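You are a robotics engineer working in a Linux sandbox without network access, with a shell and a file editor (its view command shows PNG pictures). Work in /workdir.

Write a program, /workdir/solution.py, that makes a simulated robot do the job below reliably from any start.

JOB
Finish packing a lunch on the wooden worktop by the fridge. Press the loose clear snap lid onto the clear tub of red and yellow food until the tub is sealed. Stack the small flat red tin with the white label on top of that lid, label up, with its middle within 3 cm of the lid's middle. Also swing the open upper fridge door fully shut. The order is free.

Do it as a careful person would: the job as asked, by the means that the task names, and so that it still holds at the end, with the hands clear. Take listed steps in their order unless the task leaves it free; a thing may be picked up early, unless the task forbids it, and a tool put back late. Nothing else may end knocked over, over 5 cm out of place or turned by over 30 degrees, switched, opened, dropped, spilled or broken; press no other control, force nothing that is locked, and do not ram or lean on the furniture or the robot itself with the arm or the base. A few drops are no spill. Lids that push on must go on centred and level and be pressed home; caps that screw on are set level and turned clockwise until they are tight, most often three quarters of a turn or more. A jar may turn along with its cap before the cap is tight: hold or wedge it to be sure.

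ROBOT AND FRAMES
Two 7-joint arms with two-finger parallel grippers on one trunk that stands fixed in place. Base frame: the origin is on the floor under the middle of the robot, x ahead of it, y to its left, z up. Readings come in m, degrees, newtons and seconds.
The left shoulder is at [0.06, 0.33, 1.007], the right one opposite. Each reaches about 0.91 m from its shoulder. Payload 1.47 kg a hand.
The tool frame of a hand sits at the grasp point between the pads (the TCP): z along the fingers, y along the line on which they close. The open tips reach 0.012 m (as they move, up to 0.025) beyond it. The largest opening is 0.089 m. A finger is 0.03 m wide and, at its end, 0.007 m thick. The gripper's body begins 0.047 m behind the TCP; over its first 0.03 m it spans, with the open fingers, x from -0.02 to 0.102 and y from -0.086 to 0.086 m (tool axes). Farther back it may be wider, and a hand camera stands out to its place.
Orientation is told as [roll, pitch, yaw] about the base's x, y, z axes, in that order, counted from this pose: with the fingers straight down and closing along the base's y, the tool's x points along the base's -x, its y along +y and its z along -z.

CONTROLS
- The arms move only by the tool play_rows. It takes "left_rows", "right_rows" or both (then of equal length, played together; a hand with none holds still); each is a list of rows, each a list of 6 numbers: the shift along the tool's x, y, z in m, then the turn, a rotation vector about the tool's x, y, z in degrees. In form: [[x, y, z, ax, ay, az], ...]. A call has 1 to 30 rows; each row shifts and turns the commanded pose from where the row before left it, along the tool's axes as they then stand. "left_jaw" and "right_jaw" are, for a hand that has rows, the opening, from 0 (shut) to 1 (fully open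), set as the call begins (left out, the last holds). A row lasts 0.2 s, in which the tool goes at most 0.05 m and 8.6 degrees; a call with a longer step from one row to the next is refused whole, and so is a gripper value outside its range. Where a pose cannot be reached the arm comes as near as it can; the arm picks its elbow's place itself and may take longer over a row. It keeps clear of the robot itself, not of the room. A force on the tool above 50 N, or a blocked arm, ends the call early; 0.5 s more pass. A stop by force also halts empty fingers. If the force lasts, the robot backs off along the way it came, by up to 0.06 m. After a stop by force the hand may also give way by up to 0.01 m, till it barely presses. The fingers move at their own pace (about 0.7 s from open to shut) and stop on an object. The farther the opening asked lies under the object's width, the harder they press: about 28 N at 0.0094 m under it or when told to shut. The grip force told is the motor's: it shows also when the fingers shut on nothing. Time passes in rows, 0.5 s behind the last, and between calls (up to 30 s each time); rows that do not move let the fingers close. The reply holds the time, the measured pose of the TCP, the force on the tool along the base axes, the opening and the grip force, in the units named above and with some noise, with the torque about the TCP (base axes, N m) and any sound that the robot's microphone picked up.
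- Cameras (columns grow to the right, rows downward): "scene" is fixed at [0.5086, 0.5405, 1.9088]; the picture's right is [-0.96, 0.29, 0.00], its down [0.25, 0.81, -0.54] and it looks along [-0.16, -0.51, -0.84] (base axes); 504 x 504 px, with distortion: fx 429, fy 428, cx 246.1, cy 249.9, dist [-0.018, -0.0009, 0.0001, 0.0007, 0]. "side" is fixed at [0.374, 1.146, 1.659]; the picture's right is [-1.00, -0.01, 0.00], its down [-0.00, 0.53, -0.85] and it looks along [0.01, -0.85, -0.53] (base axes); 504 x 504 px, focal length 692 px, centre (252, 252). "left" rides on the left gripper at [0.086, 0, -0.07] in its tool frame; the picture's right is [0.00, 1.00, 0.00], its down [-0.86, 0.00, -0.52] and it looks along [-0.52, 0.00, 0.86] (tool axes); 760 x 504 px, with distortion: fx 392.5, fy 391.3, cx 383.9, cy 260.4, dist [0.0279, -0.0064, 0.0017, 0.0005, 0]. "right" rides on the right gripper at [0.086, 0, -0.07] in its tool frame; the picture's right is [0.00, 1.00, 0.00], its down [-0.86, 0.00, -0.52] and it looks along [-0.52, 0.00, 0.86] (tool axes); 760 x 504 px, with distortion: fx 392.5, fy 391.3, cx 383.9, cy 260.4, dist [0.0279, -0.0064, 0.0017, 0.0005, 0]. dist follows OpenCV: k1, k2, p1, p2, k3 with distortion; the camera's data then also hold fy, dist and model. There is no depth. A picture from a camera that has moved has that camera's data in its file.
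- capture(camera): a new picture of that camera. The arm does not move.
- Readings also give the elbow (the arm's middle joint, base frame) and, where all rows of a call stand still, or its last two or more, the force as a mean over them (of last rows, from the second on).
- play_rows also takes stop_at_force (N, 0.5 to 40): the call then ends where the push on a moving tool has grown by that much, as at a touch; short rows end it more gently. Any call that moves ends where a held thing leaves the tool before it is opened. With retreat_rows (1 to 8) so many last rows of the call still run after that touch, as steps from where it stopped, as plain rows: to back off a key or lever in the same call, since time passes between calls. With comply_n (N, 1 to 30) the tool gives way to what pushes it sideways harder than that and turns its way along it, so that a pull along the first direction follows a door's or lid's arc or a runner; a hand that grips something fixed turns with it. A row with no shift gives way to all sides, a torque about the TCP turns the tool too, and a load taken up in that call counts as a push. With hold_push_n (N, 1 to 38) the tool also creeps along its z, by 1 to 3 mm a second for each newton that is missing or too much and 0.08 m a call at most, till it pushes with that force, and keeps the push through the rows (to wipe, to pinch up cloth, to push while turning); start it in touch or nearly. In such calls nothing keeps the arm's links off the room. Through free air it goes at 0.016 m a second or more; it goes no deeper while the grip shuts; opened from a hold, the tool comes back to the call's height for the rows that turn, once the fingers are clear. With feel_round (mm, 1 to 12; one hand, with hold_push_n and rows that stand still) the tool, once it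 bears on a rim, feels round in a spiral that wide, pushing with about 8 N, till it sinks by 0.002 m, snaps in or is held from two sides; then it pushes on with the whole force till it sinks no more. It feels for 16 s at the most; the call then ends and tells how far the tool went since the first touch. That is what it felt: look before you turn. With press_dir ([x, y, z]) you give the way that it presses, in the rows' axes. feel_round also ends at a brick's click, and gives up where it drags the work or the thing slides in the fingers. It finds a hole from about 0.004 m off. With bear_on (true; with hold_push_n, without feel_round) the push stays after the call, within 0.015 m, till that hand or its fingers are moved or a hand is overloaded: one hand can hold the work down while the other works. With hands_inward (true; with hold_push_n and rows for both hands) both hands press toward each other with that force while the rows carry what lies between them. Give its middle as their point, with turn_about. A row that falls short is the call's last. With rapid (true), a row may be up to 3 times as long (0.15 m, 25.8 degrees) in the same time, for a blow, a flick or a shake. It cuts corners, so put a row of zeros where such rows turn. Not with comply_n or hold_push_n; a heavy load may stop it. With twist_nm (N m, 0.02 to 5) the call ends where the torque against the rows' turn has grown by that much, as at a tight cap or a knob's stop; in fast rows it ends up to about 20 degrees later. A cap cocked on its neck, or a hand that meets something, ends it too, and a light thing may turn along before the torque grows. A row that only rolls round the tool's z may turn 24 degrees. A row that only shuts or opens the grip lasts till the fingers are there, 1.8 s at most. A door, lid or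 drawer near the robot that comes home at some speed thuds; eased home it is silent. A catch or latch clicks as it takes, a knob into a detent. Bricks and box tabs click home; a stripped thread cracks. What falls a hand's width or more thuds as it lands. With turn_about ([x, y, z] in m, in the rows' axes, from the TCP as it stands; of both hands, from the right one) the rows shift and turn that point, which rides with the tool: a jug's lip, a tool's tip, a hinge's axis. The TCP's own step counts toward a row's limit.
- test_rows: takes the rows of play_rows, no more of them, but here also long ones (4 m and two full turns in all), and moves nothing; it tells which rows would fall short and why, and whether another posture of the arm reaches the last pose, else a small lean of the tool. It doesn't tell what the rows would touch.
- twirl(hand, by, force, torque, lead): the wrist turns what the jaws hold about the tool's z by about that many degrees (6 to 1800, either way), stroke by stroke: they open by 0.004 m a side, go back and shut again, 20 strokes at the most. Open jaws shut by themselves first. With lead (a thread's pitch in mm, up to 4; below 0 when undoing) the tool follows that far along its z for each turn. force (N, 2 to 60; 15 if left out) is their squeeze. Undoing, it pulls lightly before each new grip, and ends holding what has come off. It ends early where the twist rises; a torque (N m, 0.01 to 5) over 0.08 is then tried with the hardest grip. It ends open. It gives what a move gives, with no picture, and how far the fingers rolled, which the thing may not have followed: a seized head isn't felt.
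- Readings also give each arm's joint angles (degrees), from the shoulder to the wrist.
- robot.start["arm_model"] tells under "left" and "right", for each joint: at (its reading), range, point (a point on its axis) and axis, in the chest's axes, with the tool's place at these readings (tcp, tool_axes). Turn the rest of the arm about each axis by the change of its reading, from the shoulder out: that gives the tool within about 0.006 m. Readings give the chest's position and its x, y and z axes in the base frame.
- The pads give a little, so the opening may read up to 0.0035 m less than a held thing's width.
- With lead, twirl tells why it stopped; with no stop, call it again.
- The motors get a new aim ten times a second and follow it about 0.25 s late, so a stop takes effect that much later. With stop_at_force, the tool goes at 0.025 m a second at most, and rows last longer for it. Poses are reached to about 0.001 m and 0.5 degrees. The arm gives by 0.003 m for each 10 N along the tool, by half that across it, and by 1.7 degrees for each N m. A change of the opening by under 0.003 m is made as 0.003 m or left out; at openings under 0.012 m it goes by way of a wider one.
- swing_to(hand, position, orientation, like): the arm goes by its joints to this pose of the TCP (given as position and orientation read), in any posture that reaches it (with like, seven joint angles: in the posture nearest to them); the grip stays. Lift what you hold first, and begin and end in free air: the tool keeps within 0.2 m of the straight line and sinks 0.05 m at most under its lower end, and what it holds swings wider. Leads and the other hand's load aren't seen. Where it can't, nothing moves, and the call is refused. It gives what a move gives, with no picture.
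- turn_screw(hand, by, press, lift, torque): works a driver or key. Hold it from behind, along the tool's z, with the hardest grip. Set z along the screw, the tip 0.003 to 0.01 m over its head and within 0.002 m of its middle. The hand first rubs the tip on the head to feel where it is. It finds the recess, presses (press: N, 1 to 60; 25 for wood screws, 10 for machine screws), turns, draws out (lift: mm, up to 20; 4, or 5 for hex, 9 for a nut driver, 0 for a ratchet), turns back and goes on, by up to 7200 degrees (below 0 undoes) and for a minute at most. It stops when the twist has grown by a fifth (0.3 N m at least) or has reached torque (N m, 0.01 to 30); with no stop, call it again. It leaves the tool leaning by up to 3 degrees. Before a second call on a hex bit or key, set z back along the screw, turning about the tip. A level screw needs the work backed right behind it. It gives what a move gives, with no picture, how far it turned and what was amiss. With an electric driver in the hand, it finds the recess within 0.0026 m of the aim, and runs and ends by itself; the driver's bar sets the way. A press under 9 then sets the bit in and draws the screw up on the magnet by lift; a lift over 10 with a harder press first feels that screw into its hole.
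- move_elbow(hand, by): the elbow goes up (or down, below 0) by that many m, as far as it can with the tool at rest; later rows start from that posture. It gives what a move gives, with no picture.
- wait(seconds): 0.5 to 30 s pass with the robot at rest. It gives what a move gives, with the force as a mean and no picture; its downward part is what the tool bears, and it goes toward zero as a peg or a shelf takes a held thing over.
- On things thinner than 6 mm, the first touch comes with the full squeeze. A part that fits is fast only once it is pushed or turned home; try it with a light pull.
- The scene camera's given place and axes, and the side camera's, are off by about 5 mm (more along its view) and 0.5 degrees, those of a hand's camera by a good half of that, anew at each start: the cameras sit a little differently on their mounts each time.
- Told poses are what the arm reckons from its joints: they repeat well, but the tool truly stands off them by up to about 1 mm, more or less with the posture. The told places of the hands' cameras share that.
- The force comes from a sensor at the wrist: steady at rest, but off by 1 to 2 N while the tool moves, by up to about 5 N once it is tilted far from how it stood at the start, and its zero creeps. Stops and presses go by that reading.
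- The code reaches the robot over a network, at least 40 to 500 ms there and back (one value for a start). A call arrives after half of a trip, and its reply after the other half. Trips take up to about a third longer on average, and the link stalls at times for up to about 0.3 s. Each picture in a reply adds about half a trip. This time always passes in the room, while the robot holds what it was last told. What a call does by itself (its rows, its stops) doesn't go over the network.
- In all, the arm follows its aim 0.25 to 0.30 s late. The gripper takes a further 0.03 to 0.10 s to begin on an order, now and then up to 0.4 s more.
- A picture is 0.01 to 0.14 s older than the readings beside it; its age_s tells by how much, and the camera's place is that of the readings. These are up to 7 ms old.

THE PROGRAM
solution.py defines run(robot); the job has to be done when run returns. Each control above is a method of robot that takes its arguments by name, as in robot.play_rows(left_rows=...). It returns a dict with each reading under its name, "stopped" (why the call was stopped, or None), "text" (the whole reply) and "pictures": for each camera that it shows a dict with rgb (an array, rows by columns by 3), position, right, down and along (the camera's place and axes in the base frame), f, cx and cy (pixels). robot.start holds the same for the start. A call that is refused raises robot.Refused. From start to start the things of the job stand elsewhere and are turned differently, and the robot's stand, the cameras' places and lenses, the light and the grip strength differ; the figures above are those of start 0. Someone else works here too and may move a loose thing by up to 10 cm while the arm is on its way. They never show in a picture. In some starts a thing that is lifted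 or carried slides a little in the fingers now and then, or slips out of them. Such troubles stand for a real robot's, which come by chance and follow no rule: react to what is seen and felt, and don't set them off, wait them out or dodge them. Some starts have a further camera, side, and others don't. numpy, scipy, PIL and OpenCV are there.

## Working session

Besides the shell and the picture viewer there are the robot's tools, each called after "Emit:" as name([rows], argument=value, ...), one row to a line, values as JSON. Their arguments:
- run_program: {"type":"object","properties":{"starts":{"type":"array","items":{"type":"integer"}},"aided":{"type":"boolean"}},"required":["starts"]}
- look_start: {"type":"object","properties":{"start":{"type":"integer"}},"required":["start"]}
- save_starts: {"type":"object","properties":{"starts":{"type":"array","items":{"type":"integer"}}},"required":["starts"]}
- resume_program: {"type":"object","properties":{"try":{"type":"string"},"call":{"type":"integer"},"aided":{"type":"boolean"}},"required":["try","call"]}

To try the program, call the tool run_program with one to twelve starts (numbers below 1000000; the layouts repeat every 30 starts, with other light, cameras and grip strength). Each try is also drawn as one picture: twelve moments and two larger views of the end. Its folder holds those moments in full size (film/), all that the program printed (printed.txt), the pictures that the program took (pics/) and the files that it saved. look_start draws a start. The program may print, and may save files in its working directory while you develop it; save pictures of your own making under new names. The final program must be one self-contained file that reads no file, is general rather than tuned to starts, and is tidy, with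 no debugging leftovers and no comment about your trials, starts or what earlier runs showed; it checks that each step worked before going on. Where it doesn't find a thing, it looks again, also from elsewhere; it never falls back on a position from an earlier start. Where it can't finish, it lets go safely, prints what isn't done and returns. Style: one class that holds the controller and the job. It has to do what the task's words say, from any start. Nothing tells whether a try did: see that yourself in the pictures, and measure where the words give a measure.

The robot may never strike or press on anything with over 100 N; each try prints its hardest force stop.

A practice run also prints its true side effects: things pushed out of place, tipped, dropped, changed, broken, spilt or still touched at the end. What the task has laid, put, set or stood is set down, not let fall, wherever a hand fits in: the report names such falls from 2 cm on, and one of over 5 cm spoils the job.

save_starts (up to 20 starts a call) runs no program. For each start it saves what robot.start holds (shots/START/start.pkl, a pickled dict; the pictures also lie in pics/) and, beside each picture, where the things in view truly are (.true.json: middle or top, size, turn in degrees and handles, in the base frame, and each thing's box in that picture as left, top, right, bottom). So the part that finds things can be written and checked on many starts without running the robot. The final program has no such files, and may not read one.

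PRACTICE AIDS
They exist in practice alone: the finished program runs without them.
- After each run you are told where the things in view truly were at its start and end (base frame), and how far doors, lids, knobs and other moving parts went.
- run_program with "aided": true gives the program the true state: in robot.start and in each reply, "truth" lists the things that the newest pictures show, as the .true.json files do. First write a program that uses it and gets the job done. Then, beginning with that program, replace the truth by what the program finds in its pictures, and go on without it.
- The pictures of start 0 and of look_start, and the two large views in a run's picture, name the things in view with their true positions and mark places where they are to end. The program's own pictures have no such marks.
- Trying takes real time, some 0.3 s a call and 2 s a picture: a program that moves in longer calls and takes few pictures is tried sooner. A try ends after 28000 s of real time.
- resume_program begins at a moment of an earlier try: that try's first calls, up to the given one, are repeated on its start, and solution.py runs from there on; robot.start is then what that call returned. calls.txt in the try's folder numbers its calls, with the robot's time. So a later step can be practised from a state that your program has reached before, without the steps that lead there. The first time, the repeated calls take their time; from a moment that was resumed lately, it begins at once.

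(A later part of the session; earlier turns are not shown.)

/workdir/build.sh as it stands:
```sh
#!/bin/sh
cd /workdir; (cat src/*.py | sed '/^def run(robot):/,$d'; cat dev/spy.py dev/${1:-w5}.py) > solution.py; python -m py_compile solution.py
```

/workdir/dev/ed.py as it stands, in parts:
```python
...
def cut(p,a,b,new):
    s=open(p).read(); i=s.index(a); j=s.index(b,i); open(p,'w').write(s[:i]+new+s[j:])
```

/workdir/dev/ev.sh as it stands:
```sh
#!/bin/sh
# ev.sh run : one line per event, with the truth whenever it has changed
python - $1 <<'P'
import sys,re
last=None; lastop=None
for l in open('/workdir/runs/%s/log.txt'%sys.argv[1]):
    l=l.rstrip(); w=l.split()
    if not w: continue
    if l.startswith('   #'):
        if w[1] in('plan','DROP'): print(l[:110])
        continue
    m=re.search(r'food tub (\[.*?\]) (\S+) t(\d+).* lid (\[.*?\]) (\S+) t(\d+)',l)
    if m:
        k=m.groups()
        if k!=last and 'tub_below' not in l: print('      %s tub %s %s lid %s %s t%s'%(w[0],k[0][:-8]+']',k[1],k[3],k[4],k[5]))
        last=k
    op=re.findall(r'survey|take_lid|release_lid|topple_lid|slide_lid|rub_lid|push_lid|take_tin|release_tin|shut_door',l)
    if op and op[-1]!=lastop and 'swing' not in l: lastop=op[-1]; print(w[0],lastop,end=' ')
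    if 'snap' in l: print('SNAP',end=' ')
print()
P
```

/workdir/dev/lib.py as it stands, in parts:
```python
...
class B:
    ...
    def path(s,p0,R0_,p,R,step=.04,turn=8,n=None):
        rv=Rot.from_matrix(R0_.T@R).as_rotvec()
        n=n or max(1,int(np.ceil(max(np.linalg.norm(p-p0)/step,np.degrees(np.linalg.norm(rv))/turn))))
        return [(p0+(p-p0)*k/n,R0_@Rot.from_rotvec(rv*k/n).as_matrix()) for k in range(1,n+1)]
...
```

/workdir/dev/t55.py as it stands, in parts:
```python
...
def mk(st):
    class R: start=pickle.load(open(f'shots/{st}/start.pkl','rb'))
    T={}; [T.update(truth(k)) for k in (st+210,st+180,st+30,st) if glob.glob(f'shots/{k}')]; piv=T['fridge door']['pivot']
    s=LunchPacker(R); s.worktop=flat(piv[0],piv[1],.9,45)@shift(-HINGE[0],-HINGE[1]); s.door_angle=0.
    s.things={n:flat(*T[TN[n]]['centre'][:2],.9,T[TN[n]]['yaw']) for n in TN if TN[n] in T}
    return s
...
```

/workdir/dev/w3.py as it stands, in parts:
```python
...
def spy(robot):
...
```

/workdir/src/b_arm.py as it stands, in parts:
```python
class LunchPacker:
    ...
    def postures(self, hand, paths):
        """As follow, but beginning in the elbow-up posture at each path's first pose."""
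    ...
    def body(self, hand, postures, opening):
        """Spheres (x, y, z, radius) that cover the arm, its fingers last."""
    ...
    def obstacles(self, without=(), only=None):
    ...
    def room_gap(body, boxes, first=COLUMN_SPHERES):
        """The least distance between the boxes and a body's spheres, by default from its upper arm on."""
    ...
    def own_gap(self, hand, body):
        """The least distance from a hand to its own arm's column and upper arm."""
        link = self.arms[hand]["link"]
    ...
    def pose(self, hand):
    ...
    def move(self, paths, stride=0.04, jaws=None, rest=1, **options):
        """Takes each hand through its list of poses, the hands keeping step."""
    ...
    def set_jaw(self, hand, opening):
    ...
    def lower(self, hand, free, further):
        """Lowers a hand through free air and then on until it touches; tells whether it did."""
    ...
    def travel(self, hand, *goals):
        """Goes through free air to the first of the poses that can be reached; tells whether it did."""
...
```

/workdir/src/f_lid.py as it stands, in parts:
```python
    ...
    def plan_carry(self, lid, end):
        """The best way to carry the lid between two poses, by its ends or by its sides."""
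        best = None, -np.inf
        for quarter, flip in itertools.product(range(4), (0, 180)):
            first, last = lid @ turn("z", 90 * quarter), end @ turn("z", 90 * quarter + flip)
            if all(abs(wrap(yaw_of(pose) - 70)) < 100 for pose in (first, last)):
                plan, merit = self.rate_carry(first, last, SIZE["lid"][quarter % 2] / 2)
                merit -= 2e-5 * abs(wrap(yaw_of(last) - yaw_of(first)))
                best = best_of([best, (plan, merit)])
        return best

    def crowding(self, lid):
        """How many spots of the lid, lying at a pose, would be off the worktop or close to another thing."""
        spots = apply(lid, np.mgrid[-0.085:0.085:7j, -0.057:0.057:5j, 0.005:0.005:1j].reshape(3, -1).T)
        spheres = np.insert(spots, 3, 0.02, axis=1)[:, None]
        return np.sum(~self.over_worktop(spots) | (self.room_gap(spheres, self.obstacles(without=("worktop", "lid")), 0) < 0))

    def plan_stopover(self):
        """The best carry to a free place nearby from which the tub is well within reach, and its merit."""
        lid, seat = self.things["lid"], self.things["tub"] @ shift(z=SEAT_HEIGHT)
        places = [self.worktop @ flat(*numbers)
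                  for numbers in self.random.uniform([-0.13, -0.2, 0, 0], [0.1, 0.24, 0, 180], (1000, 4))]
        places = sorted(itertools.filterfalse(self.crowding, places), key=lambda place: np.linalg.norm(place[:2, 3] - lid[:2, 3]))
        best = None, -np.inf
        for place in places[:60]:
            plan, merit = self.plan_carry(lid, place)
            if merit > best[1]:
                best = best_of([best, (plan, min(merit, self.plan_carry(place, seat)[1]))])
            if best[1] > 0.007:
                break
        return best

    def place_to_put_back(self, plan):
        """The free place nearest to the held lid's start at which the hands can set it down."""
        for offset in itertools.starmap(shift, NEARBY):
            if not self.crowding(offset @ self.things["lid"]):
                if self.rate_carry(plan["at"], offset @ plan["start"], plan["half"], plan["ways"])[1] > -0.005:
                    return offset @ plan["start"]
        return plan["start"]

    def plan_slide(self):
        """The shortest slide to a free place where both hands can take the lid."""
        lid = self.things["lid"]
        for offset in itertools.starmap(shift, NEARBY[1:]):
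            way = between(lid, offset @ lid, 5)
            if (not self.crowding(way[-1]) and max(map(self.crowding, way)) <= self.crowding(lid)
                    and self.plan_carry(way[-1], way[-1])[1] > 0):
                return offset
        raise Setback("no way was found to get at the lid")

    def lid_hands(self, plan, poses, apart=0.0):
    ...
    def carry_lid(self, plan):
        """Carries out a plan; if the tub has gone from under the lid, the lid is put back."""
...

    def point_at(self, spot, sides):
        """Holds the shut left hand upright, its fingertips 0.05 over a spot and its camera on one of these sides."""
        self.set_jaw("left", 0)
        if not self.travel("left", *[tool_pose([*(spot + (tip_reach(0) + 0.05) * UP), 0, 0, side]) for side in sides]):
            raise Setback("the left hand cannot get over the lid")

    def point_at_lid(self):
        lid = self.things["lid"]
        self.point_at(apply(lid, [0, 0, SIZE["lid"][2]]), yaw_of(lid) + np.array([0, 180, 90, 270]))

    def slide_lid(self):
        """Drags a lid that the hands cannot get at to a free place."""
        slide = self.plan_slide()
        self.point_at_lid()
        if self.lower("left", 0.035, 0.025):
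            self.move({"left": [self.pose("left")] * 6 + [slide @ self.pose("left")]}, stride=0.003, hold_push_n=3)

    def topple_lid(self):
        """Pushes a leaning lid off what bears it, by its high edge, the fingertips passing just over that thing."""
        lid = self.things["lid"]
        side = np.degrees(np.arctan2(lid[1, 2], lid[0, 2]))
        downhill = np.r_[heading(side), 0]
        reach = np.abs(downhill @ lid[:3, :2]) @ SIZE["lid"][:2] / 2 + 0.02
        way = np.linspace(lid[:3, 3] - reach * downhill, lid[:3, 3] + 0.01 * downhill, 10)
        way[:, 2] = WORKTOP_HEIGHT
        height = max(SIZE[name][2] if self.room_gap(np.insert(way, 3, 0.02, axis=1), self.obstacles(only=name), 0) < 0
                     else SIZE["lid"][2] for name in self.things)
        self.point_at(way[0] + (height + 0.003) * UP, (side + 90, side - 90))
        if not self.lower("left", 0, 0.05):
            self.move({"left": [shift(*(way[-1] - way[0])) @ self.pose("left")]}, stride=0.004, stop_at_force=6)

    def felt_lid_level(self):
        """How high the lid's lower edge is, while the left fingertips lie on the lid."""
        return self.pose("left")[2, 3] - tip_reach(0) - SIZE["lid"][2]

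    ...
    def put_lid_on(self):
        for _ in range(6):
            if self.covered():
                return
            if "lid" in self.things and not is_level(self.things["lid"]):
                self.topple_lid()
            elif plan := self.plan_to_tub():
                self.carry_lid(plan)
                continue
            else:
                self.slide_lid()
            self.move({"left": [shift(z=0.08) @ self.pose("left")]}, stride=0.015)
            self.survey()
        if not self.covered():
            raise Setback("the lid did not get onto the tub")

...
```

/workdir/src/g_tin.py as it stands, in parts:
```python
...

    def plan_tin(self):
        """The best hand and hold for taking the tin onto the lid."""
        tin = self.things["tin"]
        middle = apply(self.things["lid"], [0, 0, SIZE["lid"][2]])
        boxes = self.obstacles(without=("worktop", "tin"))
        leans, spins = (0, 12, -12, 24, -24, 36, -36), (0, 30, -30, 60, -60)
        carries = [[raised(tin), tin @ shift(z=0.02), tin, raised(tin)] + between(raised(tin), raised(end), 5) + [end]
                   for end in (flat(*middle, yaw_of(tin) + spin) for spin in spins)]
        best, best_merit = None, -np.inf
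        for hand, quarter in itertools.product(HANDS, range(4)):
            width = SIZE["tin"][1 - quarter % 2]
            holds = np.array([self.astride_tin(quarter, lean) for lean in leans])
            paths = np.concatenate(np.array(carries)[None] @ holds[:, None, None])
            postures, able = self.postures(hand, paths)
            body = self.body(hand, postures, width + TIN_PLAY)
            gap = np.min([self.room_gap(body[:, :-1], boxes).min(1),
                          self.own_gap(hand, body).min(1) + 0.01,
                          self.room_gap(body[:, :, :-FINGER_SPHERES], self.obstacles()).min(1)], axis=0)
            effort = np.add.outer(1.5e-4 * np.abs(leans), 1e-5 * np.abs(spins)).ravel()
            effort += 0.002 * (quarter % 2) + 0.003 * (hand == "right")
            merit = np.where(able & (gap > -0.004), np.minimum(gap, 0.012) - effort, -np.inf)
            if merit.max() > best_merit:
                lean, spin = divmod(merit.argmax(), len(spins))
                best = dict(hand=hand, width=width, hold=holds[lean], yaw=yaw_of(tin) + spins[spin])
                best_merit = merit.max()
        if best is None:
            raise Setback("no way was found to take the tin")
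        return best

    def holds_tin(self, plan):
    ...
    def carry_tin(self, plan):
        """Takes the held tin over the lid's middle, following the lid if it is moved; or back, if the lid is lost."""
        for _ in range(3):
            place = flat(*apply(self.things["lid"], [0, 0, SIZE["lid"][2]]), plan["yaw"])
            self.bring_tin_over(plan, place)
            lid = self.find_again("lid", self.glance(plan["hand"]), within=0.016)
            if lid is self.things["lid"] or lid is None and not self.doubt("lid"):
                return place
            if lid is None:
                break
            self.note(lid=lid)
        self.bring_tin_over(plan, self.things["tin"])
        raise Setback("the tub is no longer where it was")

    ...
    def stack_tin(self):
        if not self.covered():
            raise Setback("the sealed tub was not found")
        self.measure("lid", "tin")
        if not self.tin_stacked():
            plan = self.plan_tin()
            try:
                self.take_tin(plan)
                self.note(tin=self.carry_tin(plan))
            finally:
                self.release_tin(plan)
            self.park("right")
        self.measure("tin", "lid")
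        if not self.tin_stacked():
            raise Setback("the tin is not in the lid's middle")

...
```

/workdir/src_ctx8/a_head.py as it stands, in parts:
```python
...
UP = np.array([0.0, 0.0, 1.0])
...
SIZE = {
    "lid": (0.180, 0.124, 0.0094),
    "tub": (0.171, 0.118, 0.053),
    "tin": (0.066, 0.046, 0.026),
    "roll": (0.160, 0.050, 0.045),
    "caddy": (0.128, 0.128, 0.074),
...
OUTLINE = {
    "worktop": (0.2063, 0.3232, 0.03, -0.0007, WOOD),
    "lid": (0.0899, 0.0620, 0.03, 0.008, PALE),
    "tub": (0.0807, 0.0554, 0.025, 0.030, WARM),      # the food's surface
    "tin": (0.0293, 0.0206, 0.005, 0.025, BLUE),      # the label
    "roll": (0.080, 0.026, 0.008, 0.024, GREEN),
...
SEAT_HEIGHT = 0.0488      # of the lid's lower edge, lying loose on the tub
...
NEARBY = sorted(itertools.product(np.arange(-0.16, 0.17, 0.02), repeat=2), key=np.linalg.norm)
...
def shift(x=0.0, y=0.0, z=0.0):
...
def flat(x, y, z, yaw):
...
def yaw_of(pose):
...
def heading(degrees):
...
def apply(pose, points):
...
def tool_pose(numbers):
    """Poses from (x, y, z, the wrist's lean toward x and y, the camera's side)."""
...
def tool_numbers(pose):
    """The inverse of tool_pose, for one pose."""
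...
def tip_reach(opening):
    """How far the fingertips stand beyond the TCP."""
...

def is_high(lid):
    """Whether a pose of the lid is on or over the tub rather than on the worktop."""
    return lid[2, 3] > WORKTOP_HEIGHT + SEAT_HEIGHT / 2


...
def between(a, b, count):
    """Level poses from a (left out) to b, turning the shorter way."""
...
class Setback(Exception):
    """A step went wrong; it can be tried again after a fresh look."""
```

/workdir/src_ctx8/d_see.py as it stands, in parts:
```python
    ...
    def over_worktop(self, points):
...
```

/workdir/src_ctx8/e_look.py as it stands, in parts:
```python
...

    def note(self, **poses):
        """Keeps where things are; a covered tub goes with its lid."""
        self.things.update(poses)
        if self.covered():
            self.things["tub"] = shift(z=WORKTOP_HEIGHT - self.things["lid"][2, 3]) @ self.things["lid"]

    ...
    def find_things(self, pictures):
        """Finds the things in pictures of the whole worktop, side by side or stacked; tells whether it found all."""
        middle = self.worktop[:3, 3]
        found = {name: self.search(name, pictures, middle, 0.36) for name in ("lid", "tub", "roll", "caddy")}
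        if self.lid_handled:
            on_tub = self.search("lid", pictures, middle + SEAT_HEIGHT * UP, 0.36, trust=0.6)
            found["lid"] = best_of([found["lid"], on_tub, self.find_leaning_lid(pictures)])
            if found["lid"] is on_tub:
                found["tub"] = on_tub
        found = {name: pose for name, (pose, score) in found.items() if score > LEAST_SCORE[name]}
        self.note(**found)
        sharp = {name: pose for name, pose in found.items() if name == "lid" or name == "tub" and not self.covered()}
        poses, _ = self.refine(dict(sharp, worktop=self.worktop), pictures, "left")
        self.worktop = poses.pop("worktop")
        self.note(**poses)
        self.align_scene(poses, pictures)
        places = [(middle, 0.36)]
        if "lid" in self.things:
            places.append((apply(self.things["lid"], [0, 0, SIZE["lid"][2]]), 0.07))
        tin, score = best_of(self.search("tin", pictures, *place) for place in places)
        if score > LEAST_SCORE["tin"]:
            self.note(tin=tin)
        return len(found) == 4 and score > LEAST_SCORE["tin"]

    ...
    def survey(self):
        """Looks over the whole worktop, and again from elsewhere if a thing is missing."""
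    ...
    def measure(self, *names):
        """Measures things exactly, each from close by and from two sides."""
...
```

```bash
cd /workdir; cat dev/ed.py; python - <<'P'
def sub(p,old,new):
    p='src/'+p; s=open(p).read(); assert s.count(old)==1,(p,old,s.count(old)); open(p,'w').write(s.replace(old,new))
sub('a_head.py','''def is_high(lid):
    """Whether a pose of the lid is on or over the tub rather than on the worktop."""
    return lid[2, 3] >''','''def is_high(pose):
    """Whether a thing's pose is on or over the tub rather than on the worktop."""
    return pose[2, 3] >''')
sub('f_lid.py','''    def crowding(self, lid):
        """How many spots of the lid, lying at a pose, would be off the worktop or close to another thing."""
        spots = apply(lid, np.mgrid[-0.085:0.085:7j, -0.057:0.057:5j, 0.005:0.005:1j].reshape(3, -1).T)
        spheres = np.insert(spots, 3, 0.02, axis=1)[:, None]
        return np.sum(~self.over_worktop(spots) | (self.room_gap(spheres, self.obstacles(without=("worktop", "lid")), 0) < 0))
''','''    def crowding(self, name, pose):
        """How many spots of a thing, lying at a pose, would be off the worktop or close to another thing."""
        x, y, _ = np.array(SIZE[name]) / 2 - 0.005
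        spots = apply(pose, np.mgrid[-x:x:7j, -y:y:5j, 0.005:0.005:1j].reshape(3, -1).T)
        gaps = self.room_gap(np.insert(spots, 3, 0.02, axis=1)[:, None], self.obstacles(without=("worktop", name)), 0)
        return np.sum(~self.over_worktop(spots) | (gaps < 0))
''')
sub('f_lid.py','''        places = sorted(itertools.filterfalse(self.crowding, places), key=lambda place: np.linalg.norm(place[:2, 3] - lid[:2, 3]))
''','''        places = [place for place in places if not self.crowding("lid", place)]
        places.sort(key=lambda place: np.linalg.norm(place[:2, 3] - lid[:2, 3]))
''')
sub('f_lid.py','if not self.crowding(offset @ self.things["lid"]):','if not self.crowding("lid", offset @ self.things["lid"]):')
sub('f_lid.py','''    def plan_slide(self):
        """The shortest slide to a free place where both hands can take the lid."""
        lid = self.things["lid"]
        for offset in itertools.starmap(shift, NEARBY[1:]):
            way = between(lid, offset @ lid, 5)
            if (not self.crowding(way[-1]) and max(map(self.crowding, way)) <= self.crowding(lid)
                    and self.plan_carry(way[-1], way[-1])[1] > 0):
                return offset
        raise Setback("no way was found to get at the lid")
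''','''    def plan_slide(self, name, can_take):
        """The shortest slide that brings a thing to a free pose from which it can be taken."""
        thing = self.things[name]
        for offset in itertools.starmap(shift, NEARBY[1:]):
            crowding = [self.crowding(name, pose) for pose in between(thing, offset @ thing, 5)]
            if not crowding[-1] and max(crowding) <= self.crowding(name, thing) and can_take(offset @ thing):
                return offset
        raise Setback(f"no way was found to get at the {name}")
''')
sub('f_lid.py','''            raise Setback("the left hand cannot get over the lid")

    def point_at_lid(self):
        lid = self.things["lid"]
        self.point_at(apply(lid, [0, 0, SIZE["lid"][2]]), yaw_of(lid) + np.array([0, 180, 90, 270]))

    def slide_lid(self):
        """Drags a lid that the hands cannot get at to a free place."""
        slide = self.plan_slide()
        self.point_at_lid()
        if self.lower("left", 0.035, 0.025):
            self.move({"left": [self.pose("left")] * 6 + [slide @ self.pose("left")]}, stride=0.003, hold_push_n=3)
''','''            raise Setback("the left hand cannot get to its work")

    def stand_back(self):
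        """Raises the left hand from a thing that it has pushed, and looks where everything now is."""
        self.move({"left": [shift(z=0.08) @ self.pose("left")]}, stride=0.015)
        self.survey()

    def slide(self, name, can_take):
        """Drags a thing that the hands cannot get at to a free place, with the fingertips on its top."""
        offset = self.plan_slide(name, can_take)
        self.point_at(self.top_of(name), yaw_of(self.things[name]) + np.array([90, 270, 0, 180]))
        if self.lower("left", 0, 0.06):
            self.move({"left": [self.pose("left")] * 6 + [offset @ self.pose("left")]}, stride=0.003, hold_push_n=3)
        self.stand_back()
''')
sub('f_lid.py','''stride=0.004, stop_at_force=6)
''','''stride=0.004, stop_at_force=6)
        self.stand_back()
''')
sub('f_lid.py','''        self.point_at_lid()
''','''        self.point_at(self.top_of("lid"), yaw_of(self.things["lid"]) + np.array([0, 180, 90, 270]))
''')
sub('f_lid.py','''                self.carry_lid(plan)
                continue
            else:
                self.slide_lid()
            self.move({"left": [shift(z=0.08) @ self.pose("left")]}, stride=0.015)
            self.survey()
''','''                self.carry_lid(plan)
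            else:
                self.slide("lid", lambda lid: self.plan_carry(lid, lid)[1] > 0)
''')
sub('e_look.py','''    def note(self, **poses):''','''    def top_of(self, name):
        return apply(self.things[name], [0, 0, SIZE[name][2]])

    def note(self, **poses):''')
sub('e_look.py','''apply(self.things["lid"], [0, 0, SIZE["lid"][2]]), 0.07''','''self.top_of("lid"), 0.07''')
sub('g_tin.py','''    def plan_tin(self):
        """The best hand and hold for taking the tin onto the lid."""
        tin = self.things["tin"]
        middle = apply(self.things["lid"], [0, 0, SIZE["lid"][2]])
        boxes = self.obstacles(without=("worktop", "tin"))
''','''    def plan_tin(self, tin, room=0.004):
        """The best hand and hold for taking the tin from a pose onto the lid; None if the fingers lack room."""
        boxes = self.obstacles(without=("worktop", "tin") + (("lid", "tub") if is_high(tin) else ()))
''')
sub('g_tin.py','flat(*middle, yaw_of(tin) + spin)','flat(*self.top_of("lid"), yaw_of(tin) + spin)')
sub('g_tin.py','''            gap = np.min([self.room_gap(body[:, :-1], boxes).min(1),
                          self.own_gap(hand, body).min(1) + 0.01,
''','''            beside = self.room_gap(body[:, :-1], boxes).min(1)
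            gap = np.min([beside, self.own_gap(hand, body).min(1) + 0.01,
''')
sub('g_tin.py','able & (gap > -0.004), np','able & (beside > room) & (gap > -0.004), np')
sub('g_tin.py','''        if best is None:
            raise Setback("no way was found to take the tin")
        return best
''','''        return best

    def get_at_tin(self):
        """A plan for taking the tin, which is first slid clear if it is hemmed in."""
        for _ in range(3):
            if plan := self.plan_tin(self.things["tin"]):
                return plan
            self.slide("tin", lambda tin: self.plan_tin(tin, room=0.012))
            self.measure("lid", "tin")
        raise Setback("the tin could not be slid clear")
''')
sub('g_tin.py','flat(*apply(self.things["lid"], [0, 0, SIZE["lid"][2]]), plan["yaw"])','flat(*self.top_of("lid"), plan["yaw"])')
sub('g_tin.py','plan = self.plan_tin()','plan = self.get_at_tin()')
P
cat > dev/t56.py <<'P'
# Monte Carlo: the tub or the tin displaced by 5..10 cm; can everything still be planned?
from t55 import *
rng=np.random.default_rng(int(sys.argv[1])); N=int(sys.argv[2]); which=sys.argv[3]
def clear(s,name,pose):
    x,y,_=np.array(SIZE[name])/2; r=OUTLINE[name][2]
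    sp=apply(pose,np.mgrid[-x+r:x-r:9j,-y+r:y-r:9j,.005:.005:1j].reshape(3,-1).T)
    inside=(np.abs(apply(np.linalg.inv(s.worktop),sp)[:,:2])<np.array(OUTLINE['worktop'][:2])-r).all()
    return s.room_gap(np.insert(sp,3,r,axis=1),s.obstacles(without=('worktop',name)),0) if inside else -1
full=[0,3,4,5,7,8,9,15,16,18,19,20,22,23,24,25,26,27,28]
for k in range(N):
    st=int(rng.choice(full)); s=mk(st); lid0=s.things['lid']
    if which=='tin': s.note(lid=s.things['tub']@shift(z=SEAT_HEIGHT))
    while True:
        off=rng.uniform(.05,.1)*heading(rng.uniform(0,360)); p=shift(*off)@s.things[which]
        c=clear(s,which,p)
        if c>.003: break
    s.things[which]=p; out='%2d %s off %s clear %3.0f'%(st,which,off,c*1000); t=time.time()
    if which=='tub':
        plan,m=s.plan_carry(lid0,p@shift(z=SEAT_HEIGHT)); out+=' lid %5.1f'%(m*1000)
        if m<0:
            plan,m=s.plan_stopover(); out+=' stop %5.1f'%(m*1000)
            if m==-np.inf: out+=' LIDFAIL'
        s.note(lid=p@shift(z=SEAT_HEIGHT))
        poses=[tool_pose([*(s.top_of('lid')+(tip_reach(0)+h)*UP),0,0,yaw_of(p)+a]) for a in (0,90,180,270) for h in (.05,0)]
        if not s.postures('left',np.array(poses).reshape(4,2,4,4))[1].any(): out+=' PRESSFAIL'
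    q=s.plan_tin(s.things['tin'])
    if q: out+=' tin '+q['hand']
    else:
        try:
            o=s.plan_slide('tin',lambda tin:s.plan_tin(tin,room=.012)); tin=s.things['tin']
            worst=min(clear(s,'tin',x) for x in between(tin,o@tin,12))
            paths=np.array([[tool_pose([*(s.top_of('tin')+d+(tip_reach(0)+h)*UP),0,0,yaw_of(tin)+a]) for d,h in ((0,.05),(0,0),(o[:3,3],0))] for a in (90,270,0,180)])
            P,ab=s.postures('left',paths); g=s.room_gap(s.body('left',P,0),s.obstacles(without=('tin',))).min(1)
            out+=' SLIDE %s from %.0f worst %.0f able %s gap %s'%(o[:2,3],1000*clear(s,'tin',tin),1000*worst,ab*1,(g*1000).round())
        except Setback as e: out+=' TINFAIL'
    print(out,'%.0fs'%(time.time()-t),flush=True)
P
nproc; (timeout 560 python dev/t56.py 1 150 tub > /tmp/mc_tub.txt 2>&1 &) ; timeout 560 python dev/t56.py 2 200 tin > /tmp/mc_tin.txt 2>&1; wc -l /tmp/mc_t*.txt; grep -h "SLIDE\|FAIL\|Error" /tmp/mc_tin.txt /tmp/mc_tub.txt
```

```text
def sub(p,old,new):
    s=open(p).read(); assert s.count(old)==1,(p,old,s.count(old)); open(p,'w').write(s.replace(old,new))
def cut(p,a,b,new):
    s=open(p).read(); i=s.index(a); j=s.index(b,i); open(p,'w').write(s[:i]+new+s[j:])
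2
  200 /tmp/mc_tin.txt
   79 /tmp/mc_tub.txt
  279 total
16 tin off [-0.065  0.053] clear  13 SLIDE [-0.   -0.02] from 13 worst 14 able [1 1 1 1] gap [24. 24. 23. 23.] 1s
 5 tin off [-0.018  0.079] clear  19 SLIDE [-0.02 -0.  ] from 19 worst 21 able [1 1 1 1] gap [ 5. 20. 24. 24.] 1s
20 tin off [0.005 0.094] clear  18 SLIDE [ 0.02 -0.02] from 18 worst 18 able [0 0 0 0] gap [12. 19. 24. 24.] 2s
 7 tin off [-0.059  0.01 ] clear   8 SLIDE [ 0.02 -0.  ] from 8 worst 9 able [1 1 1 1] gap [18. 18. 17. 17.] 1s
 0 tin off [0.031 0.053] clear   6 SLIDE [ 0.02 -0.02] from 6 worst 8 able [0 1 1 1] gap [14. 15. 10. 10.] 1s
16 tin off [ 0.038 -0.04 ] clear  27 SLIDE [-0.02 -0.  ] from 27 worst 28 able [0 0 0 0] gap [24. 24. 18. 18.] 1s
19 tin off [-0.087  0.035] clear   4 SLIDE [-0.    0.02] from 4 worst 5 able [1 1 1 1] gap [10. 10.  8.  8.] 1s
26 tin off [ 0.072 -0.037] clear  15 SLIDE [-0.02 -0.  ] from 15 worst 16 able [0 0 0 0] gap [ 9. 20. 24. 24.] 1s
 0 tin off [0.043 0.053] clear  14 SLIDE [-0.   -0.04] from 14 worst 16 able [0 1 1 1] gap [22. 23. 19. 19.] 1s
16 tin off [ 0.051 -0.02 ] clear   4 SLIDE [-0.04 -0.  ] from 4 worst 5 able [0 0 0 0] gap [ 8.  8. -0. -0.] 2s
20 tin off [-0.033  0.092] clear  10 SLIDE [-0.   -0.02] from 10 worst 11 able [1 1 1 1] gap [14. 14.  8.  8.] 1s
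19 tin off [ 0.053 -0.024] clear   4 SLIDE [-0.04 -0.  ] from 4 worst 6 able [1 1 1 1] gap [10. 10. 18. 18.] 1s
26 tin off [0.024 0.096] clear   6 SLIDE [-0.02 -0.02] from 6 worst 9 able [1 0 1 1] gap [20. 20. 14. 14.] 1s
 0 tin off [0.039 0.058] clear   8 SLIDE [-0.   -0.04] from 8 worst 10 able [0 1 1 1] gap [16. 17. 13. 13.] 1s
 0 tin off [0.046 0.071] clear   5 SLIDE [-0.   -0.06] from 5 worst 8 able [0 1 1 1] gap [14. 14. 10. 10.] 2s
16 tin off [ 0.048 -0.06 ] clear  41 SLIDE [-0.02 -0.  ] from 41 worst 42 able [0 0 0 0] gap [-7. -8. -8. -8.] 1s
16 tin off [-0.054  0.065] clear   7 SLIDE [-0.   -0.02] from 7 worst 8 able [1 1 1 1] gap [15. 15. 10. 10.] 1s
 4 tub off [ 0.013 -0.063] clear   8 lid  10.4 SLIDE [-0.   -0.04] from 0 worst 2 able [1 1 1 1] gap [10. 10. 12. 12.] 2s
19 tub off [ 0.086 -0.035] clear   4 lid  10.3 SLIDE [-0.02  0.04] from 4 worst 6 able [1 1 1 1] gap [11. 11.  7.  7.] 2s
 5 tub off [0.08  0.035] clear   4 lid  -inf stop   8.7 SLIDE [-0.   -0.06] from 2 worst 0 able [1 1 1 1] gap [12. 12.  8.  8.] 3s
 5 tub off [0.061 0.062] clear  23 lid  -inf stop   7.3 SLIDE [-0.   -0.04] from 15 worst 17 able [1 1 1 1] gap [19. 19.  8.  8.] 3s
16 tub off [ 0.042 -0.073] clear  16 lid  12.7 SLIDE [-0.   -0.02] from 10 worst 11 able [1 1 0 1] gap [21. 21. 16. 16.] 1s
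26 tub off [ 0.084 -0.037] clear   9 lid  14.1 SLIDE [-0.   -0.02] from 10 worst 12 able [1 0 1 1] gap [19. 19. 15. 15.] 1s
22 tub off [ 0.025 -0.093] clear   5 lid   6.6 SLIDE [ 0.02 -0.  ] from 5 worst 6 able [1 1 1 1] gap [13. 13.  9.  9.] 1s
```

```bash
cd /workdir; python - <<'P'
import sys; sys.path.insert(0,'dev')
from ed import *
cut('src/f_lid.py','    def point_at(self','    def stand_back','''    def point_at(self, spot, sides, leans=(0,)):
        """Holds the shut left fingertips 0.05 over a spot, in the first of these ways that the arm can.

        `sides` are those of the camera; `leans` are those of the wrist toward the shoulder.
        """
        back = self.arms["left"]["point"][1, :2] - spot[:2]
        poses = [tool_pose([*(spot + 0.05 * UP), *(lean * back / np.linalg.norm(back)), side]) @ shift(z=-tip_reach(0))
                 for lean in leans for side in sides]
        self.set_jaw("left", 0)
        if not self.travel("left", *poses):
            raise Setback("the left hand cannot get to its work")

    def tip_height(self):
        return apply(self.pose("left"), [0, 0, tip_reach(0)])[2]

''')
cut('src/f_lid.py','        offset = self.plan_slide(name, can_take)','    def topple_lid','''        offset, top = self.plan_slide(name, can_take), self.top_of(name)
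        self.point_at(top, yaw_of(self.things[name]) + np.array([90, 270, 0, 180]), leans=(0, 8, 16, 24))
        if self.lower("left", 0, 0.06) and self.tip_height() < top[2] + 0.012:
            pose = self.pose("left")
            self.move({"left": [pose] * 6 + [offset @ pose]}, stride=0.003, hold_push_n=3, press_dir=(-pose[2, :3]).tolist())
        self.stand_back()

''')
sub('src/f_lid.py','return self.pose("left")[2, 3] - tip_reach(0) - SIZE["lid"][2]','return self.tip_height() - SIZE["lid"][2]')
P
sleep 200; wc -l /tmp/mc_tub.txt; tail -n +80 /tmp/mc_tub.txt | grep "SLIDE\|FAIL\|Error"; grep -c stop /tmp/mc_tub.txt; grep stop /tmp/mc_tub.txt | awk '{for(i=1;i<=NF;i++) if($i=="stop") print $(i+1), $NF}' | sort -n | head -12
```

```text
150 /tmp/mc_tub.txt
16 tub off [ 0.024 -0.094] clear  25 lid  14.2 SLIDE [ 0.02 -0.02] from 15 worst 15 able [1 1 0 1] gap [19. 19. 16. 16.] 1s
16 tub off [ 0.056 -0.063] clear   9 lid  10.2 SLIDE [-0.   -0.02] from 10 worst 12 able [1 1 0 1] gap [21. 21. 16. 16.] 1s
27 tub off [ 0.037 -0.049] clear   8 lid  14.2 SLIDE [ 0.04 -0.  ] from 9 worst 12 able [1 1 1 1] gap [18. 18. 14. 14.] 2s
22
-0.9 13s
-0.9 14s
6.0 14s
7.2 7s
7.3 3s
8.0 3s
8.5 4s
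8.7 1s
8.7 2s
8.7 3s
10.9 2s
11.0 1s
```

```bash
cd /workdir; cat > dev/w5.py <<'P'
def run(robot):
    r,s=spy(robot); t0=time.time()
    old=s.get_at_tin
    def pt():
        q=old(); r.note('   # tin plan',q['hand'],q['width'],tool_numbers(q['hold'])[3:].round()); return q
    s.get_at_tin=pt
    try: s.run()
    finally:
        r.note('END real %.0f s'%(time.time()-t0))
        pickle.dump(dict(start=dict(robot.start),log=r.log,truth=r.T),open('data.pkl','wb'))
P
sed -i 's/topple_lid|slide_lid/topple_lid|slide/' dev/ev.sh; ./build.sh w5; df -h /workdir | tail -1
```

```text
/dev/vda        252G  7.2G   75G   9% /
```

Emit:
run_program(starts=[307,310,312,313,314,315,316,317,318,319,320,321], aided=true)

```text
start 307: the program ran to its end; ended at 414 s after 231 calls; force stops 0; side effects: none; picture: runs/060_start307/film.png
truly, at the start (base frame, m): fridge door middle [0.669, -0.622, 1.262], turned to 35.0 degrees (shut 0.0, open 112.0); food tub middle [0.453, 0.199, 0.927], turned -53.0 degrees; tea tin middle [0.602, 0.094, 0.913], turned -101.0 degrees; lid middle [0.332, 0.332, 0.905], turned 45.0 degrees; bin bag roll middle [0.63, 0.36, 0.922], turned 135.0 degrees; caddy lid middle [0.757, 0.218, 0.968], turned 45.0 degrees
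truly, at the end (base frame, m): fridge door middle [0.755, -0.471, 1.262], turned to 0.0 degrees (shut 0.0, open 112.0); food tub middle [0.528, 0.2, 0.927], turned -52.0 degrees; tea tin middle [0.527, 0.199, 0.97], turned -101.0 degrees; lid middle [0.528, 0.2, 0.952], turned -53.0 degrees; bin bag roll middle [0.63, 0.36, 0.922], turned 135.0 degrees; utensil unit top drawer middle [0.505, 0.346, 0.767], slid to 0.0 (shut 0.0, open 0.384)
truly, parts that move: fridge door turns from 0 (shut) to 112 (open) degrees: 35 at the start, -0 to 35 on the way, 0 at the end; utensil unit top drawer slides from 0 (shut) to 384 (open) mm: 0 at the start, 0 to 0 on the way, 0 at the end; kettle lid turns from 0 (shut) to 82 (open) degrees: -0 at the start, -0 to -0 on the way, -0 at the end; minute timer knob turns from 0 (shut) to 300 (open) degrees: 0 at the start, 0 to 0 on the way, 0 at the end; utensil unit middle drawer slides from 0 (shut) to 384 (open) mm: 0 at the start, 0 to 0 on the way, 0 at the end; warming drawer knob turns from 0 (shut) to 80 (open) degrees: -0 at the start, -0 to -0 on the way, -0 at the end; contact grill lid turns from 0 (shut) to 98 (open) degrees: -0 at the start, -0 to -0 on the way, -0 at the end

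start 310: the program ran to its end; ended at 372 s after 170 calls; force stops 0; side effects: none; picture: runs/060_start310/film.png
truly, at the start (base frame, m): fridge door middle [0.669, -0.622, 1.262], turned to 35.0 degrees (shut 0.0, open 112.0); food tub middle [0.515, 0.24, 0.927], turned 119.0 degrees; tea tin middle [0.653, 0.112, 0.913], turned -8.0 degrees; lid middle [0.332, 0.332, 0.905], turned 45.0 degrees
truly, at the end (base frame, m): fridge door middle [0.755, -0.471, 1.262], turned to 0.0 degrees (shut 0.0, open 112.0); food tub middle [0.515, 0.241, 0.927], turned 119.0 degrees; tea tin middle [0.516, 0.242, 0.97], turned -8.0 degrees; lid middle [0.515, 0.241, 0.952], turned 118.0 degrees; bin bag roll middle [0.677, 0.366, 0.922], turned 135.0 degrees; utensil unit top drawer middle [0.505, 0.346, 0.767], slid to 0.0 (shut 0.0, open 0.384)
truly, parts that move: fridge door turns from 0 (shut) to 112 (open) degrees: 35 at the start, -0 to 35 on the way, 0 at the end; utensil unit top drawer slides from 0 (shut) to 384 (open) mm: 0 at the start, 0 to 0 on the way, 0 at the end; tea cupboard door turns from 0 (shut) to 88 (open) degrees: 0 at the start, 0 to 0 on the way, 0 at the end; warming drawer knob turns from 0 (shut) to 80 (open) degrees: -0 at the start, -0 to -0 on the way, -0 at the end; utensil unit middle drawer slides from 0 (shut) to 384 (open) mm: 0 at the start, 0 to 0 on the way, 0 at the end

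start 312: the program ran to its end; ended at 339 s after 189 calls; force stops 0; side effects: none; picture: runs/060_start312/film.png
truly, at the start (base frame, m): fridge door middle [0.704, -0.657, 1.262], turned to 35.0 degrees (shut 0.0, open 112.0); food tub middle [0.541, 0.23, 0.927], turned 76.0 degrees; tea tin middle [0.689, 0.046, 0.913], turned 99.0 degrees; lid middle [0.368, 0.297, 0.905], turned 45.0 degrees
truly, at the end (base frame, m): fridge door middle [0.791, -0.506, 1.262], turned to 0.0 degrees (shut 0.0, open 112.0); food tub middle [0.542, 0.229, 0.927], turned 76.0 degrees; tea tin middle [0.542, 0.23, 0.97], turned 108.0 degrees; lid middle [0.542, 0.229, 0.952], turned 75.0 degrees; bin bag roll middle [0.711, 0.329, 0.922], turned 135.0 degrees
truly, parts that move: fridge door turns from 0 (shut) to 112 (open) degrees: 35 at the start, -0 to 35 on the way, 0 at the end; kettle lid turns from 0 (shut) to 82 (open) degrees: -0 at the start, -0 to -0 on the way, -0 at the end; contact grill lid turns from 0 (shut) to 98 (open) degrees: -0 at the start, -0 to -0 on the way, -0 at the end
Setback (stack the tin): the tin slipped out
Setback (stack the tin): the tin slipped out

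start 313: the program ran to its end; ended at 339 s after 200 calls; force stops 0; side effects: none; picture: runs/060_start313/film.png
truly, at the start (base frame, m): fridge door middle [0.669, -0.622, 1.262], turned to 35.0 degrees (shut 0.0, open 112.0); food tub middle [0.53, 0.133, 0.927], turned 138.0 degrees; tea tin middle [0.694, 0.085, 0.913], turned 37.0 degrees; lid middle [0.332, 0.332, 0.905], turned 45.0 degrees
truly, at the end (base frame, m): fridge door middle [0.755, -0.471, 1.262], turned to 0.0 degrees (shut 0.0, open 112.0); food tub middle [0.582, 0.18, 0.927], turned 138.0 degrees; tea tin middle [0.582, 0.176, 0.97], turned 37.0 degrees; lid middle [0.582, 0.18, 0.952], turned -42.0 degrees; bin bag roll middle [0.67, 0.358, 0.922], turned 135.0 degrees
truly, parts that move: fridge door turns from 0 (shut) to 112 (open) degrees: 35 at the start, -0 to 35 on the way, 0 at the end; minute timer knob turns from 0 (shut) to 300 (open) degrees: 0 at the start, 0 to 0 on the way, 0 at the end; warming drawer knob turns from 0 (shut) to 80 (open) degrees: -0 at the start, -0 to -0 on the way, -0 at the end; contact grill lid turns from 0 (shut) to 98 (open) degrees: -0 at the start, -0 to -0 on the way, -0 at the end

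start 314: the program ran to its end; ended at 233 s after 136 calls; force stops 0; side effects: none; picture: runs/060_start314/film.png
truly, at the start (base frame, m): fridge door middle [0.669, -0.693, 1.262], turned to 35.0 degrees (shut 0.0, open 112.0); food tub middle [0.523, 0.163, 0.927], turned -48.0 degrees; tea tin middle [0.634, 0.027, 0.913], turned 102.0 degrees; lid middle [0.332, 0.262, 0.905], turned 45.0 degrees; bin bag roll middle [0.634, 0.285, 0.922], turned 135.0 degrees; caddy lid middle [0.762, 0.143, 0.968], turned 45.0 degrees
truly, at the end (base frame, m): fridge door middle [0.755, -0.542, 1.262], turned to 0.0 degrees (shut 0.0, open 112.0); food tub middle [0.522, 0.164, 0.927], turned -48.0 degrees; tea tin middle [0.521, 0.164, 0.97], turned 103.0 degrees; lid middle [0.522, 0.164, 0.952], turned 132.0 degrees; bin bag roll middle [0.634, 0.285, 0.922], turned 135.0 degrees
truly, parts that move: fridge door turns from 0 (shut) to 112 (open) degrees: 35 at the start, -0 to 35 on the way, 0 at the end

start 315: the program ran to its end; ended at 265 s after 133 calls; force stops 0; side effects: none; picture: runs/060_start315/film.png
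truly, at the start (base frame, m): fridge door middle [0.634, -0.587, 1.262], turned to 35.0 degrees (shut 0.0, open 112.0); food tub middle [0.444, 0.318, 0.927], turned -138.0 degrees; tea tin middle [0.612, 0.112, 0.913], turned -134.0 degrees; lid middle [0.297, 0.368, 0.905], turned 45.0 degrees; caddy lid middle [0.692, 0.284, 0.968], turned 45.0 degrees; bin bag roll middle [0.564, 0.426, 0.922], turned 135.0 degrees; tea bag caddy middle [0.692, 0.284, 0.931], turned 45.0 degrees
truly, at the end (base frame, m): fridge door middle [0.72, -0.436, 1.262], turned to 0.0 degrees (shut 0.0, open 112.0); food tub middle [0.452, 0.313, 0.927], turned -138.0 degrees; tea tin middle [0.453, 0.316, 0.97], turned -134.0 degrees; lid middle [0.452, 0.313, 0.952], turned 42.0 degrees; bin bag roll middle [0.564, 0.426, 0.922], turned 135.0 degrees; caddy lid middle [0.692, 0.284, 0.968], turned 45.0 degrees; tea bag caddy middle [0.692, 0.284, 0.931], turned 45.0 degrees; utensil unit top drawer middle [0.469, 0.381, 0.767], slid to 0.0 (shut 0.0, open 0.384)
truly, parts that move: fridge door turns from 0 (shut) to 112 (open) degrees: 35 at the start, -0 to 35 on the way, 0 at the end; utensil unit top drawer slides from 0 (shut) to 384 (open) mm: 0 at the start, 0 to 0 on the way, 0 at the end; utensil unit middle drawer slides from 0 (shut) to 384 (open) mm: 0 at the start, 0 to 0 on the way, 0 at the end; minute timer knob turns from 0 (shut) to 300 (open) degrees: 0 at the start, 0 to 0 on the way, 0 at the end; warming drawer knob turns from 0 (shut) to 80 (open) degrees: -0 at the start, -0 to -0 on the way, -0 at the end

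start 316: the program ran to its end; ended at 228 s after 129 calls; force stops 0; side effects: none; picture: runs/060_start316/film.png
truly, at the start (base frame, m): fridge door middle [0.669, -0.622, 1.262], turned to 35.0 degrees (shut 0.0, open 112.0); food tub middle [0.491, 0.269, 0.927], turned -145.0 degrees; tea tin middle [0.663, 0.156, 0.913], turned 157.0 degrees; lid middle [0.332, 0.332, 0.905], turned 45.0 degrees; caddy lid middle [0.726, 0.25, 0.968], turned 45.0 degrees
truly, at the end (base frame, m): fridge door middle [0.755, -0.471, 1.262], turned to 0.0 degrees (shut 0.0, open 112.0); food tub middle [0.492, 0.269, 0.927], turned -145.0 degrees; tea tin middle [0.492, 0.269, 0.97], turned 157.0 degrees; lid middle [0.492, 0.269, 0.952], turned 35.0 degrees; bin bag roll middle [0.598, 0.392, 0.922], turned 135.0 degrees; caddy lid middle [0.726, 0.25, 0.968], turned 45.0 degrees; utensil unit top drawer middle [0.505, 0.346, 0.767], slid to 0.0 (shut 0.0, open 0.384)
truly, parts that move: fridge door turns from 0 (shut) to 112 (open) degrees: 35 at the start, -0 to 35 on the way, 0 at the end; utensil unit top drawer slides from 0 (shut) to 384 (open) mm: 0 at the start, 0 to 0 on the way, 0 at the end; minute timer knob turns from 0 (shut) to 300 (open) degrees: 0 at the start, 0 to 0 on the way, 0 at the end; utensil unit middle drawer slides from 0 (shut) to 384 (open) mm: 0 at the start, 0 to 0 on the way, 0 at the end; contact grill dial turns from 0 (shut) to 160 (open) degrees: 0 at the start, 0 to 0 on the way, 0 at the end

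start 317: the program ran to its end; ended at 252 s after 125 calls; force stops 0; side effects: none; picture: runs/060_start317/film.png
truly, at the start (base frame, m): fridge door middle [0.669, -0.622, 1.262], turned to 35.0 degrees (shut 0.0, open 112.0); food tub middle [0.516, 0.242, 0.927], turned -150.0 degrees; tea tin middle [0.635, 0.024, 0.913], turned 81.0 degrees; lid middle [0.332, 0.332, 0.905], turned 45.0 degrees
truly, at the end (base frame, m): fridge door middle [0.755, -0.471, 1.262], turned to 0.0 degrees (shut 0.0, open 112.0); food tub middle [0.516, 0.242, 0.927], turned -150.0 degrees; tea tin middle [0.516, 0.242, 0.97], turned 82.0 degrees; lid middle [0.516, 0.242, 0.952], turned 29.0 degrees; bin bag roll middle [0.621, 0.369, 0.922], turned 135.0 degrees; utensil unit top drawer middle [0.505, 0.346, 0.767], slid to 0.0 (shut 0.0, open 0.384); caddy lid middle [0.748, 0.228, 0.968], turned 45.0 degrees
truly, parts that move: fridge door turns from 0 (shut) to 112 (open) degrees: 35 at the start, -0 to 35 on the way, 0 at the end; utensil unit top drawer slides from 0 (shut) to 384 (open) mm: 0 at the start, 0 to 0 on the way, 0 at the end; minute timer knob turns from 0 (shut) to 300 (open) degrees: 0 at the start, 0 to 0 on the way, 0 at the end; utensil unit middle drawer slides from 0 (shut) to 384 (open) mm: 0 at the start, 0 to 0 on the way, 0 at the end; contact grill lid turns from 0 (shut) to 98 (open) degrees: -0 at the start, -0 to -0 on the way, -0 at the end

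start 318: the program ran to its end; ended at 310 s after 160 calls; force stops 0; side effects: none; picture: runs/060_start318/film.png
truly, at the start (base frame, m): fridge door middle [0.669, -0.622, 1.262], turned to 35.0 degrees (shut 0.0, open 112.0); food tub middle [0.525, 0.176, 0.927], turned 16.0 degrees; tea tin middle [0.573, -0.005, 0.913], turned -156.0 degrees; lid middle [0.332, 0.332, 0.905], turned 45.0 degrees; bin bag roll middle [0.615, 0.303, 0.922], turned 135.0 degrees; caddy lid middle [0.742, 0.162, 0.968], turned 45.0 degrees
truly, at the end (base frame, m): fridge door middle [0.755, -0.471, 1.262], turned to -0.0 degrees (shut 0.0, open 112.0); food tub middle [0.526, 0.176, 0.927], turned 16.0 degrees; tea tin middle [0.527, 0.173, 0.97], turned -155.0 degrees; lid middle [0.526, 0.176, 0.952], turned 16.0 degrees; bin bag roll middle [0.615, 0.303, 0.922], turned 135.0 degrees; utensil unit top drawer middle [0.505, 0.346, 0.767], slid to 0.0 (shut 0.0, open 0.384)
truly, parts that move: fridge door turns from 0 (shut) to 112 (open) degrees: 35 at the start, -0 to 35 on the way, -0 at the end; utensil unit top drawer slides from 0 (shut) to 384 (open) mm: 0 at the start, 0 to 0 on the way, 0 at the end; minute timer knob turns from 0 (shut) to 300 (open) degrees: 0 at the start, 0 to 0 on the way, 0 at the end; utensil unit middle drawer slides from 0 (shut) to 384 (open) mm: 0 at the start, 0 to 0 on the way, 0 at the end; warming drawer knob turns from 0 (shut) to 80 (open) degrees: -0 at the start, -0 to -0 on the way, -0 at the end
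Setback (stack the tin): the tin was not caught

start 319: the program ran to its end; ended at 297 s after 160 calls; force stops 0; side effects: none; picture: runs/060_start319/film.png
truly, at the start (base frame, m): fridge door middle [0.669, -0.622, 1.262], turned to 35.0 degrees (shut 0.0, open 112.0); food tub middle [0.446, 0.216, 0.927], turned -128.0 degrees; tea tin middle [0.552, 0.318, 0.913], turned -56.0 degrees; lid middle [0.332, 0.332, 0.905], turned 45.0 degrees; caddy lid middle [0.717, 0.259, 0.968], turned 45.0 degrees; bin bag roll middle [0.59, 0.4, 0.922], turned 135.0 degrees; tea bag caddy middle [0.717, 0.259, 0.931], turned 45.0 degrees
truly, at the end (base frame, m): fridge door middle [0.755, -0.471, 1.262], turned to 0.0 degrees (shut 0.0, open 112.0); food tub middle [0.444, 0.214, 0.927], turned -128.0 degrees; tea tin middle [0.445, 0.216, 0.97], turned -56.0 degrees; lid middle [0.444, 0.214, 0.952], turned 53.0 degrees; bin bag roll middle [0.59, 0.4, 0.922], turned 135.0 degrees; caddy lid middle [0.717, 0.259, 0.968], turned 45.0 degrees; tea bag caddy middle [0.717, 0.259, 0.931], turned 45.0 degrees
truly, parts that move: fridge door turns from 0 (shut) to 112 (open) degrees: 35 at the start, -0 to 35 on the way, 0 at the end; contact grill lid turns from 0 (shut) to 98 (open) degrees: -0 at the start, -0 to -0 on the way, -0 at the end
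Setback (stack the tin): the tin is no longer where it was

start 320: the program ran to its end; ended at 325 s after 164 calls; force stops 0; side effects: none; picture: runs/060_start320/film.png
truly, at the start (base frame, m): fridge door middle [0.669, -0.622, 1.262], turned to 35.0 degrees (shut 0.0, open 112.0); food tub middle [0.542, 0.167, 0.927], turned 37.0 degrees; tea tin middle [0.678, 0.035, 0.913], turned -138.0 degrees; lid middle [0.332, 0.332, 0.905], turned 45.0 degrees; bin bag roll middle [0.633, 0.357, 0.922], turned 135.0 degrees; caddy lid middle [0.76, 0.216, 0.968], turned 45.0 degrees
truly, at the end (base frame, m): fridge door middle [0.755, -0.471, 1.262], turned to 0.0 degrees (shut 0.0, open 112.0); food tub middle [0.544, 0.167, 0.927], turned 37.0 degrees; tea tin middle [0.545, 0.168, 0.97], turned -137.0 degrees; lid middle [0.544, 0.167, 0.952], turned 37.0 degrees; bin bag roll middle [0.633, 0.357, 0.922], turned 135.0 degrees
truly, parts that move: fridge door turns from 0 (shut) to 112 (open) degrees: 35 at the start, -0 to 35 on the way, 0 at the end
Setback (stack the tin): the tin slipped out

start 321: the program ran to its end; ended at 250 s after 129 calls; force stops 0; side effects: none; picture: runs/060_start321/film.png
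truly, at the start (base frame, m): fridge door middle [0.669, -0.622, 1.262], turned to 35.0 degrees (shut 0.0, open 112.0); food tub middle [0.486, 0.221, 0.927], turned 45.0 degrees; tea tin middle [0.658, 0.045, 0.913], turned 39.0 degrees; lid middle [0.332, 0.332, 0.905], turned 45.0 degrees
truly, at the end (base frame, m): fridge door middle [0.755, -0.471, 1.262], turned to 0.0 degrees (shut 0.0, open 112.0); food tub middle [0.487, 0.22, 0.927], turned 45.0 degrees; tea tin middle [0.487, 0.219, 0.97], turned 39.0 degrees; lid middle [0.487, 0.22, 0.952], turned 44.0 degrees; bin bag roll middle [0.628, 0.362, 0.922], turned 135.0 degrees
truly, parts that move: fridge door turns from 0 (shut) to 112 (open) degrees: 35 at the start, -0 to 35 on the way, 0 at the end; warming drawer knob turns from 0 (shut) to 80 (open) degrees: -0 at the start, -0 to -0 on the way, -0 at the end; contact grill lid turns from 0 (shut) to 98 (open) degrees: -0 at the start, -0 to -0 on the way, -0 at the end
```

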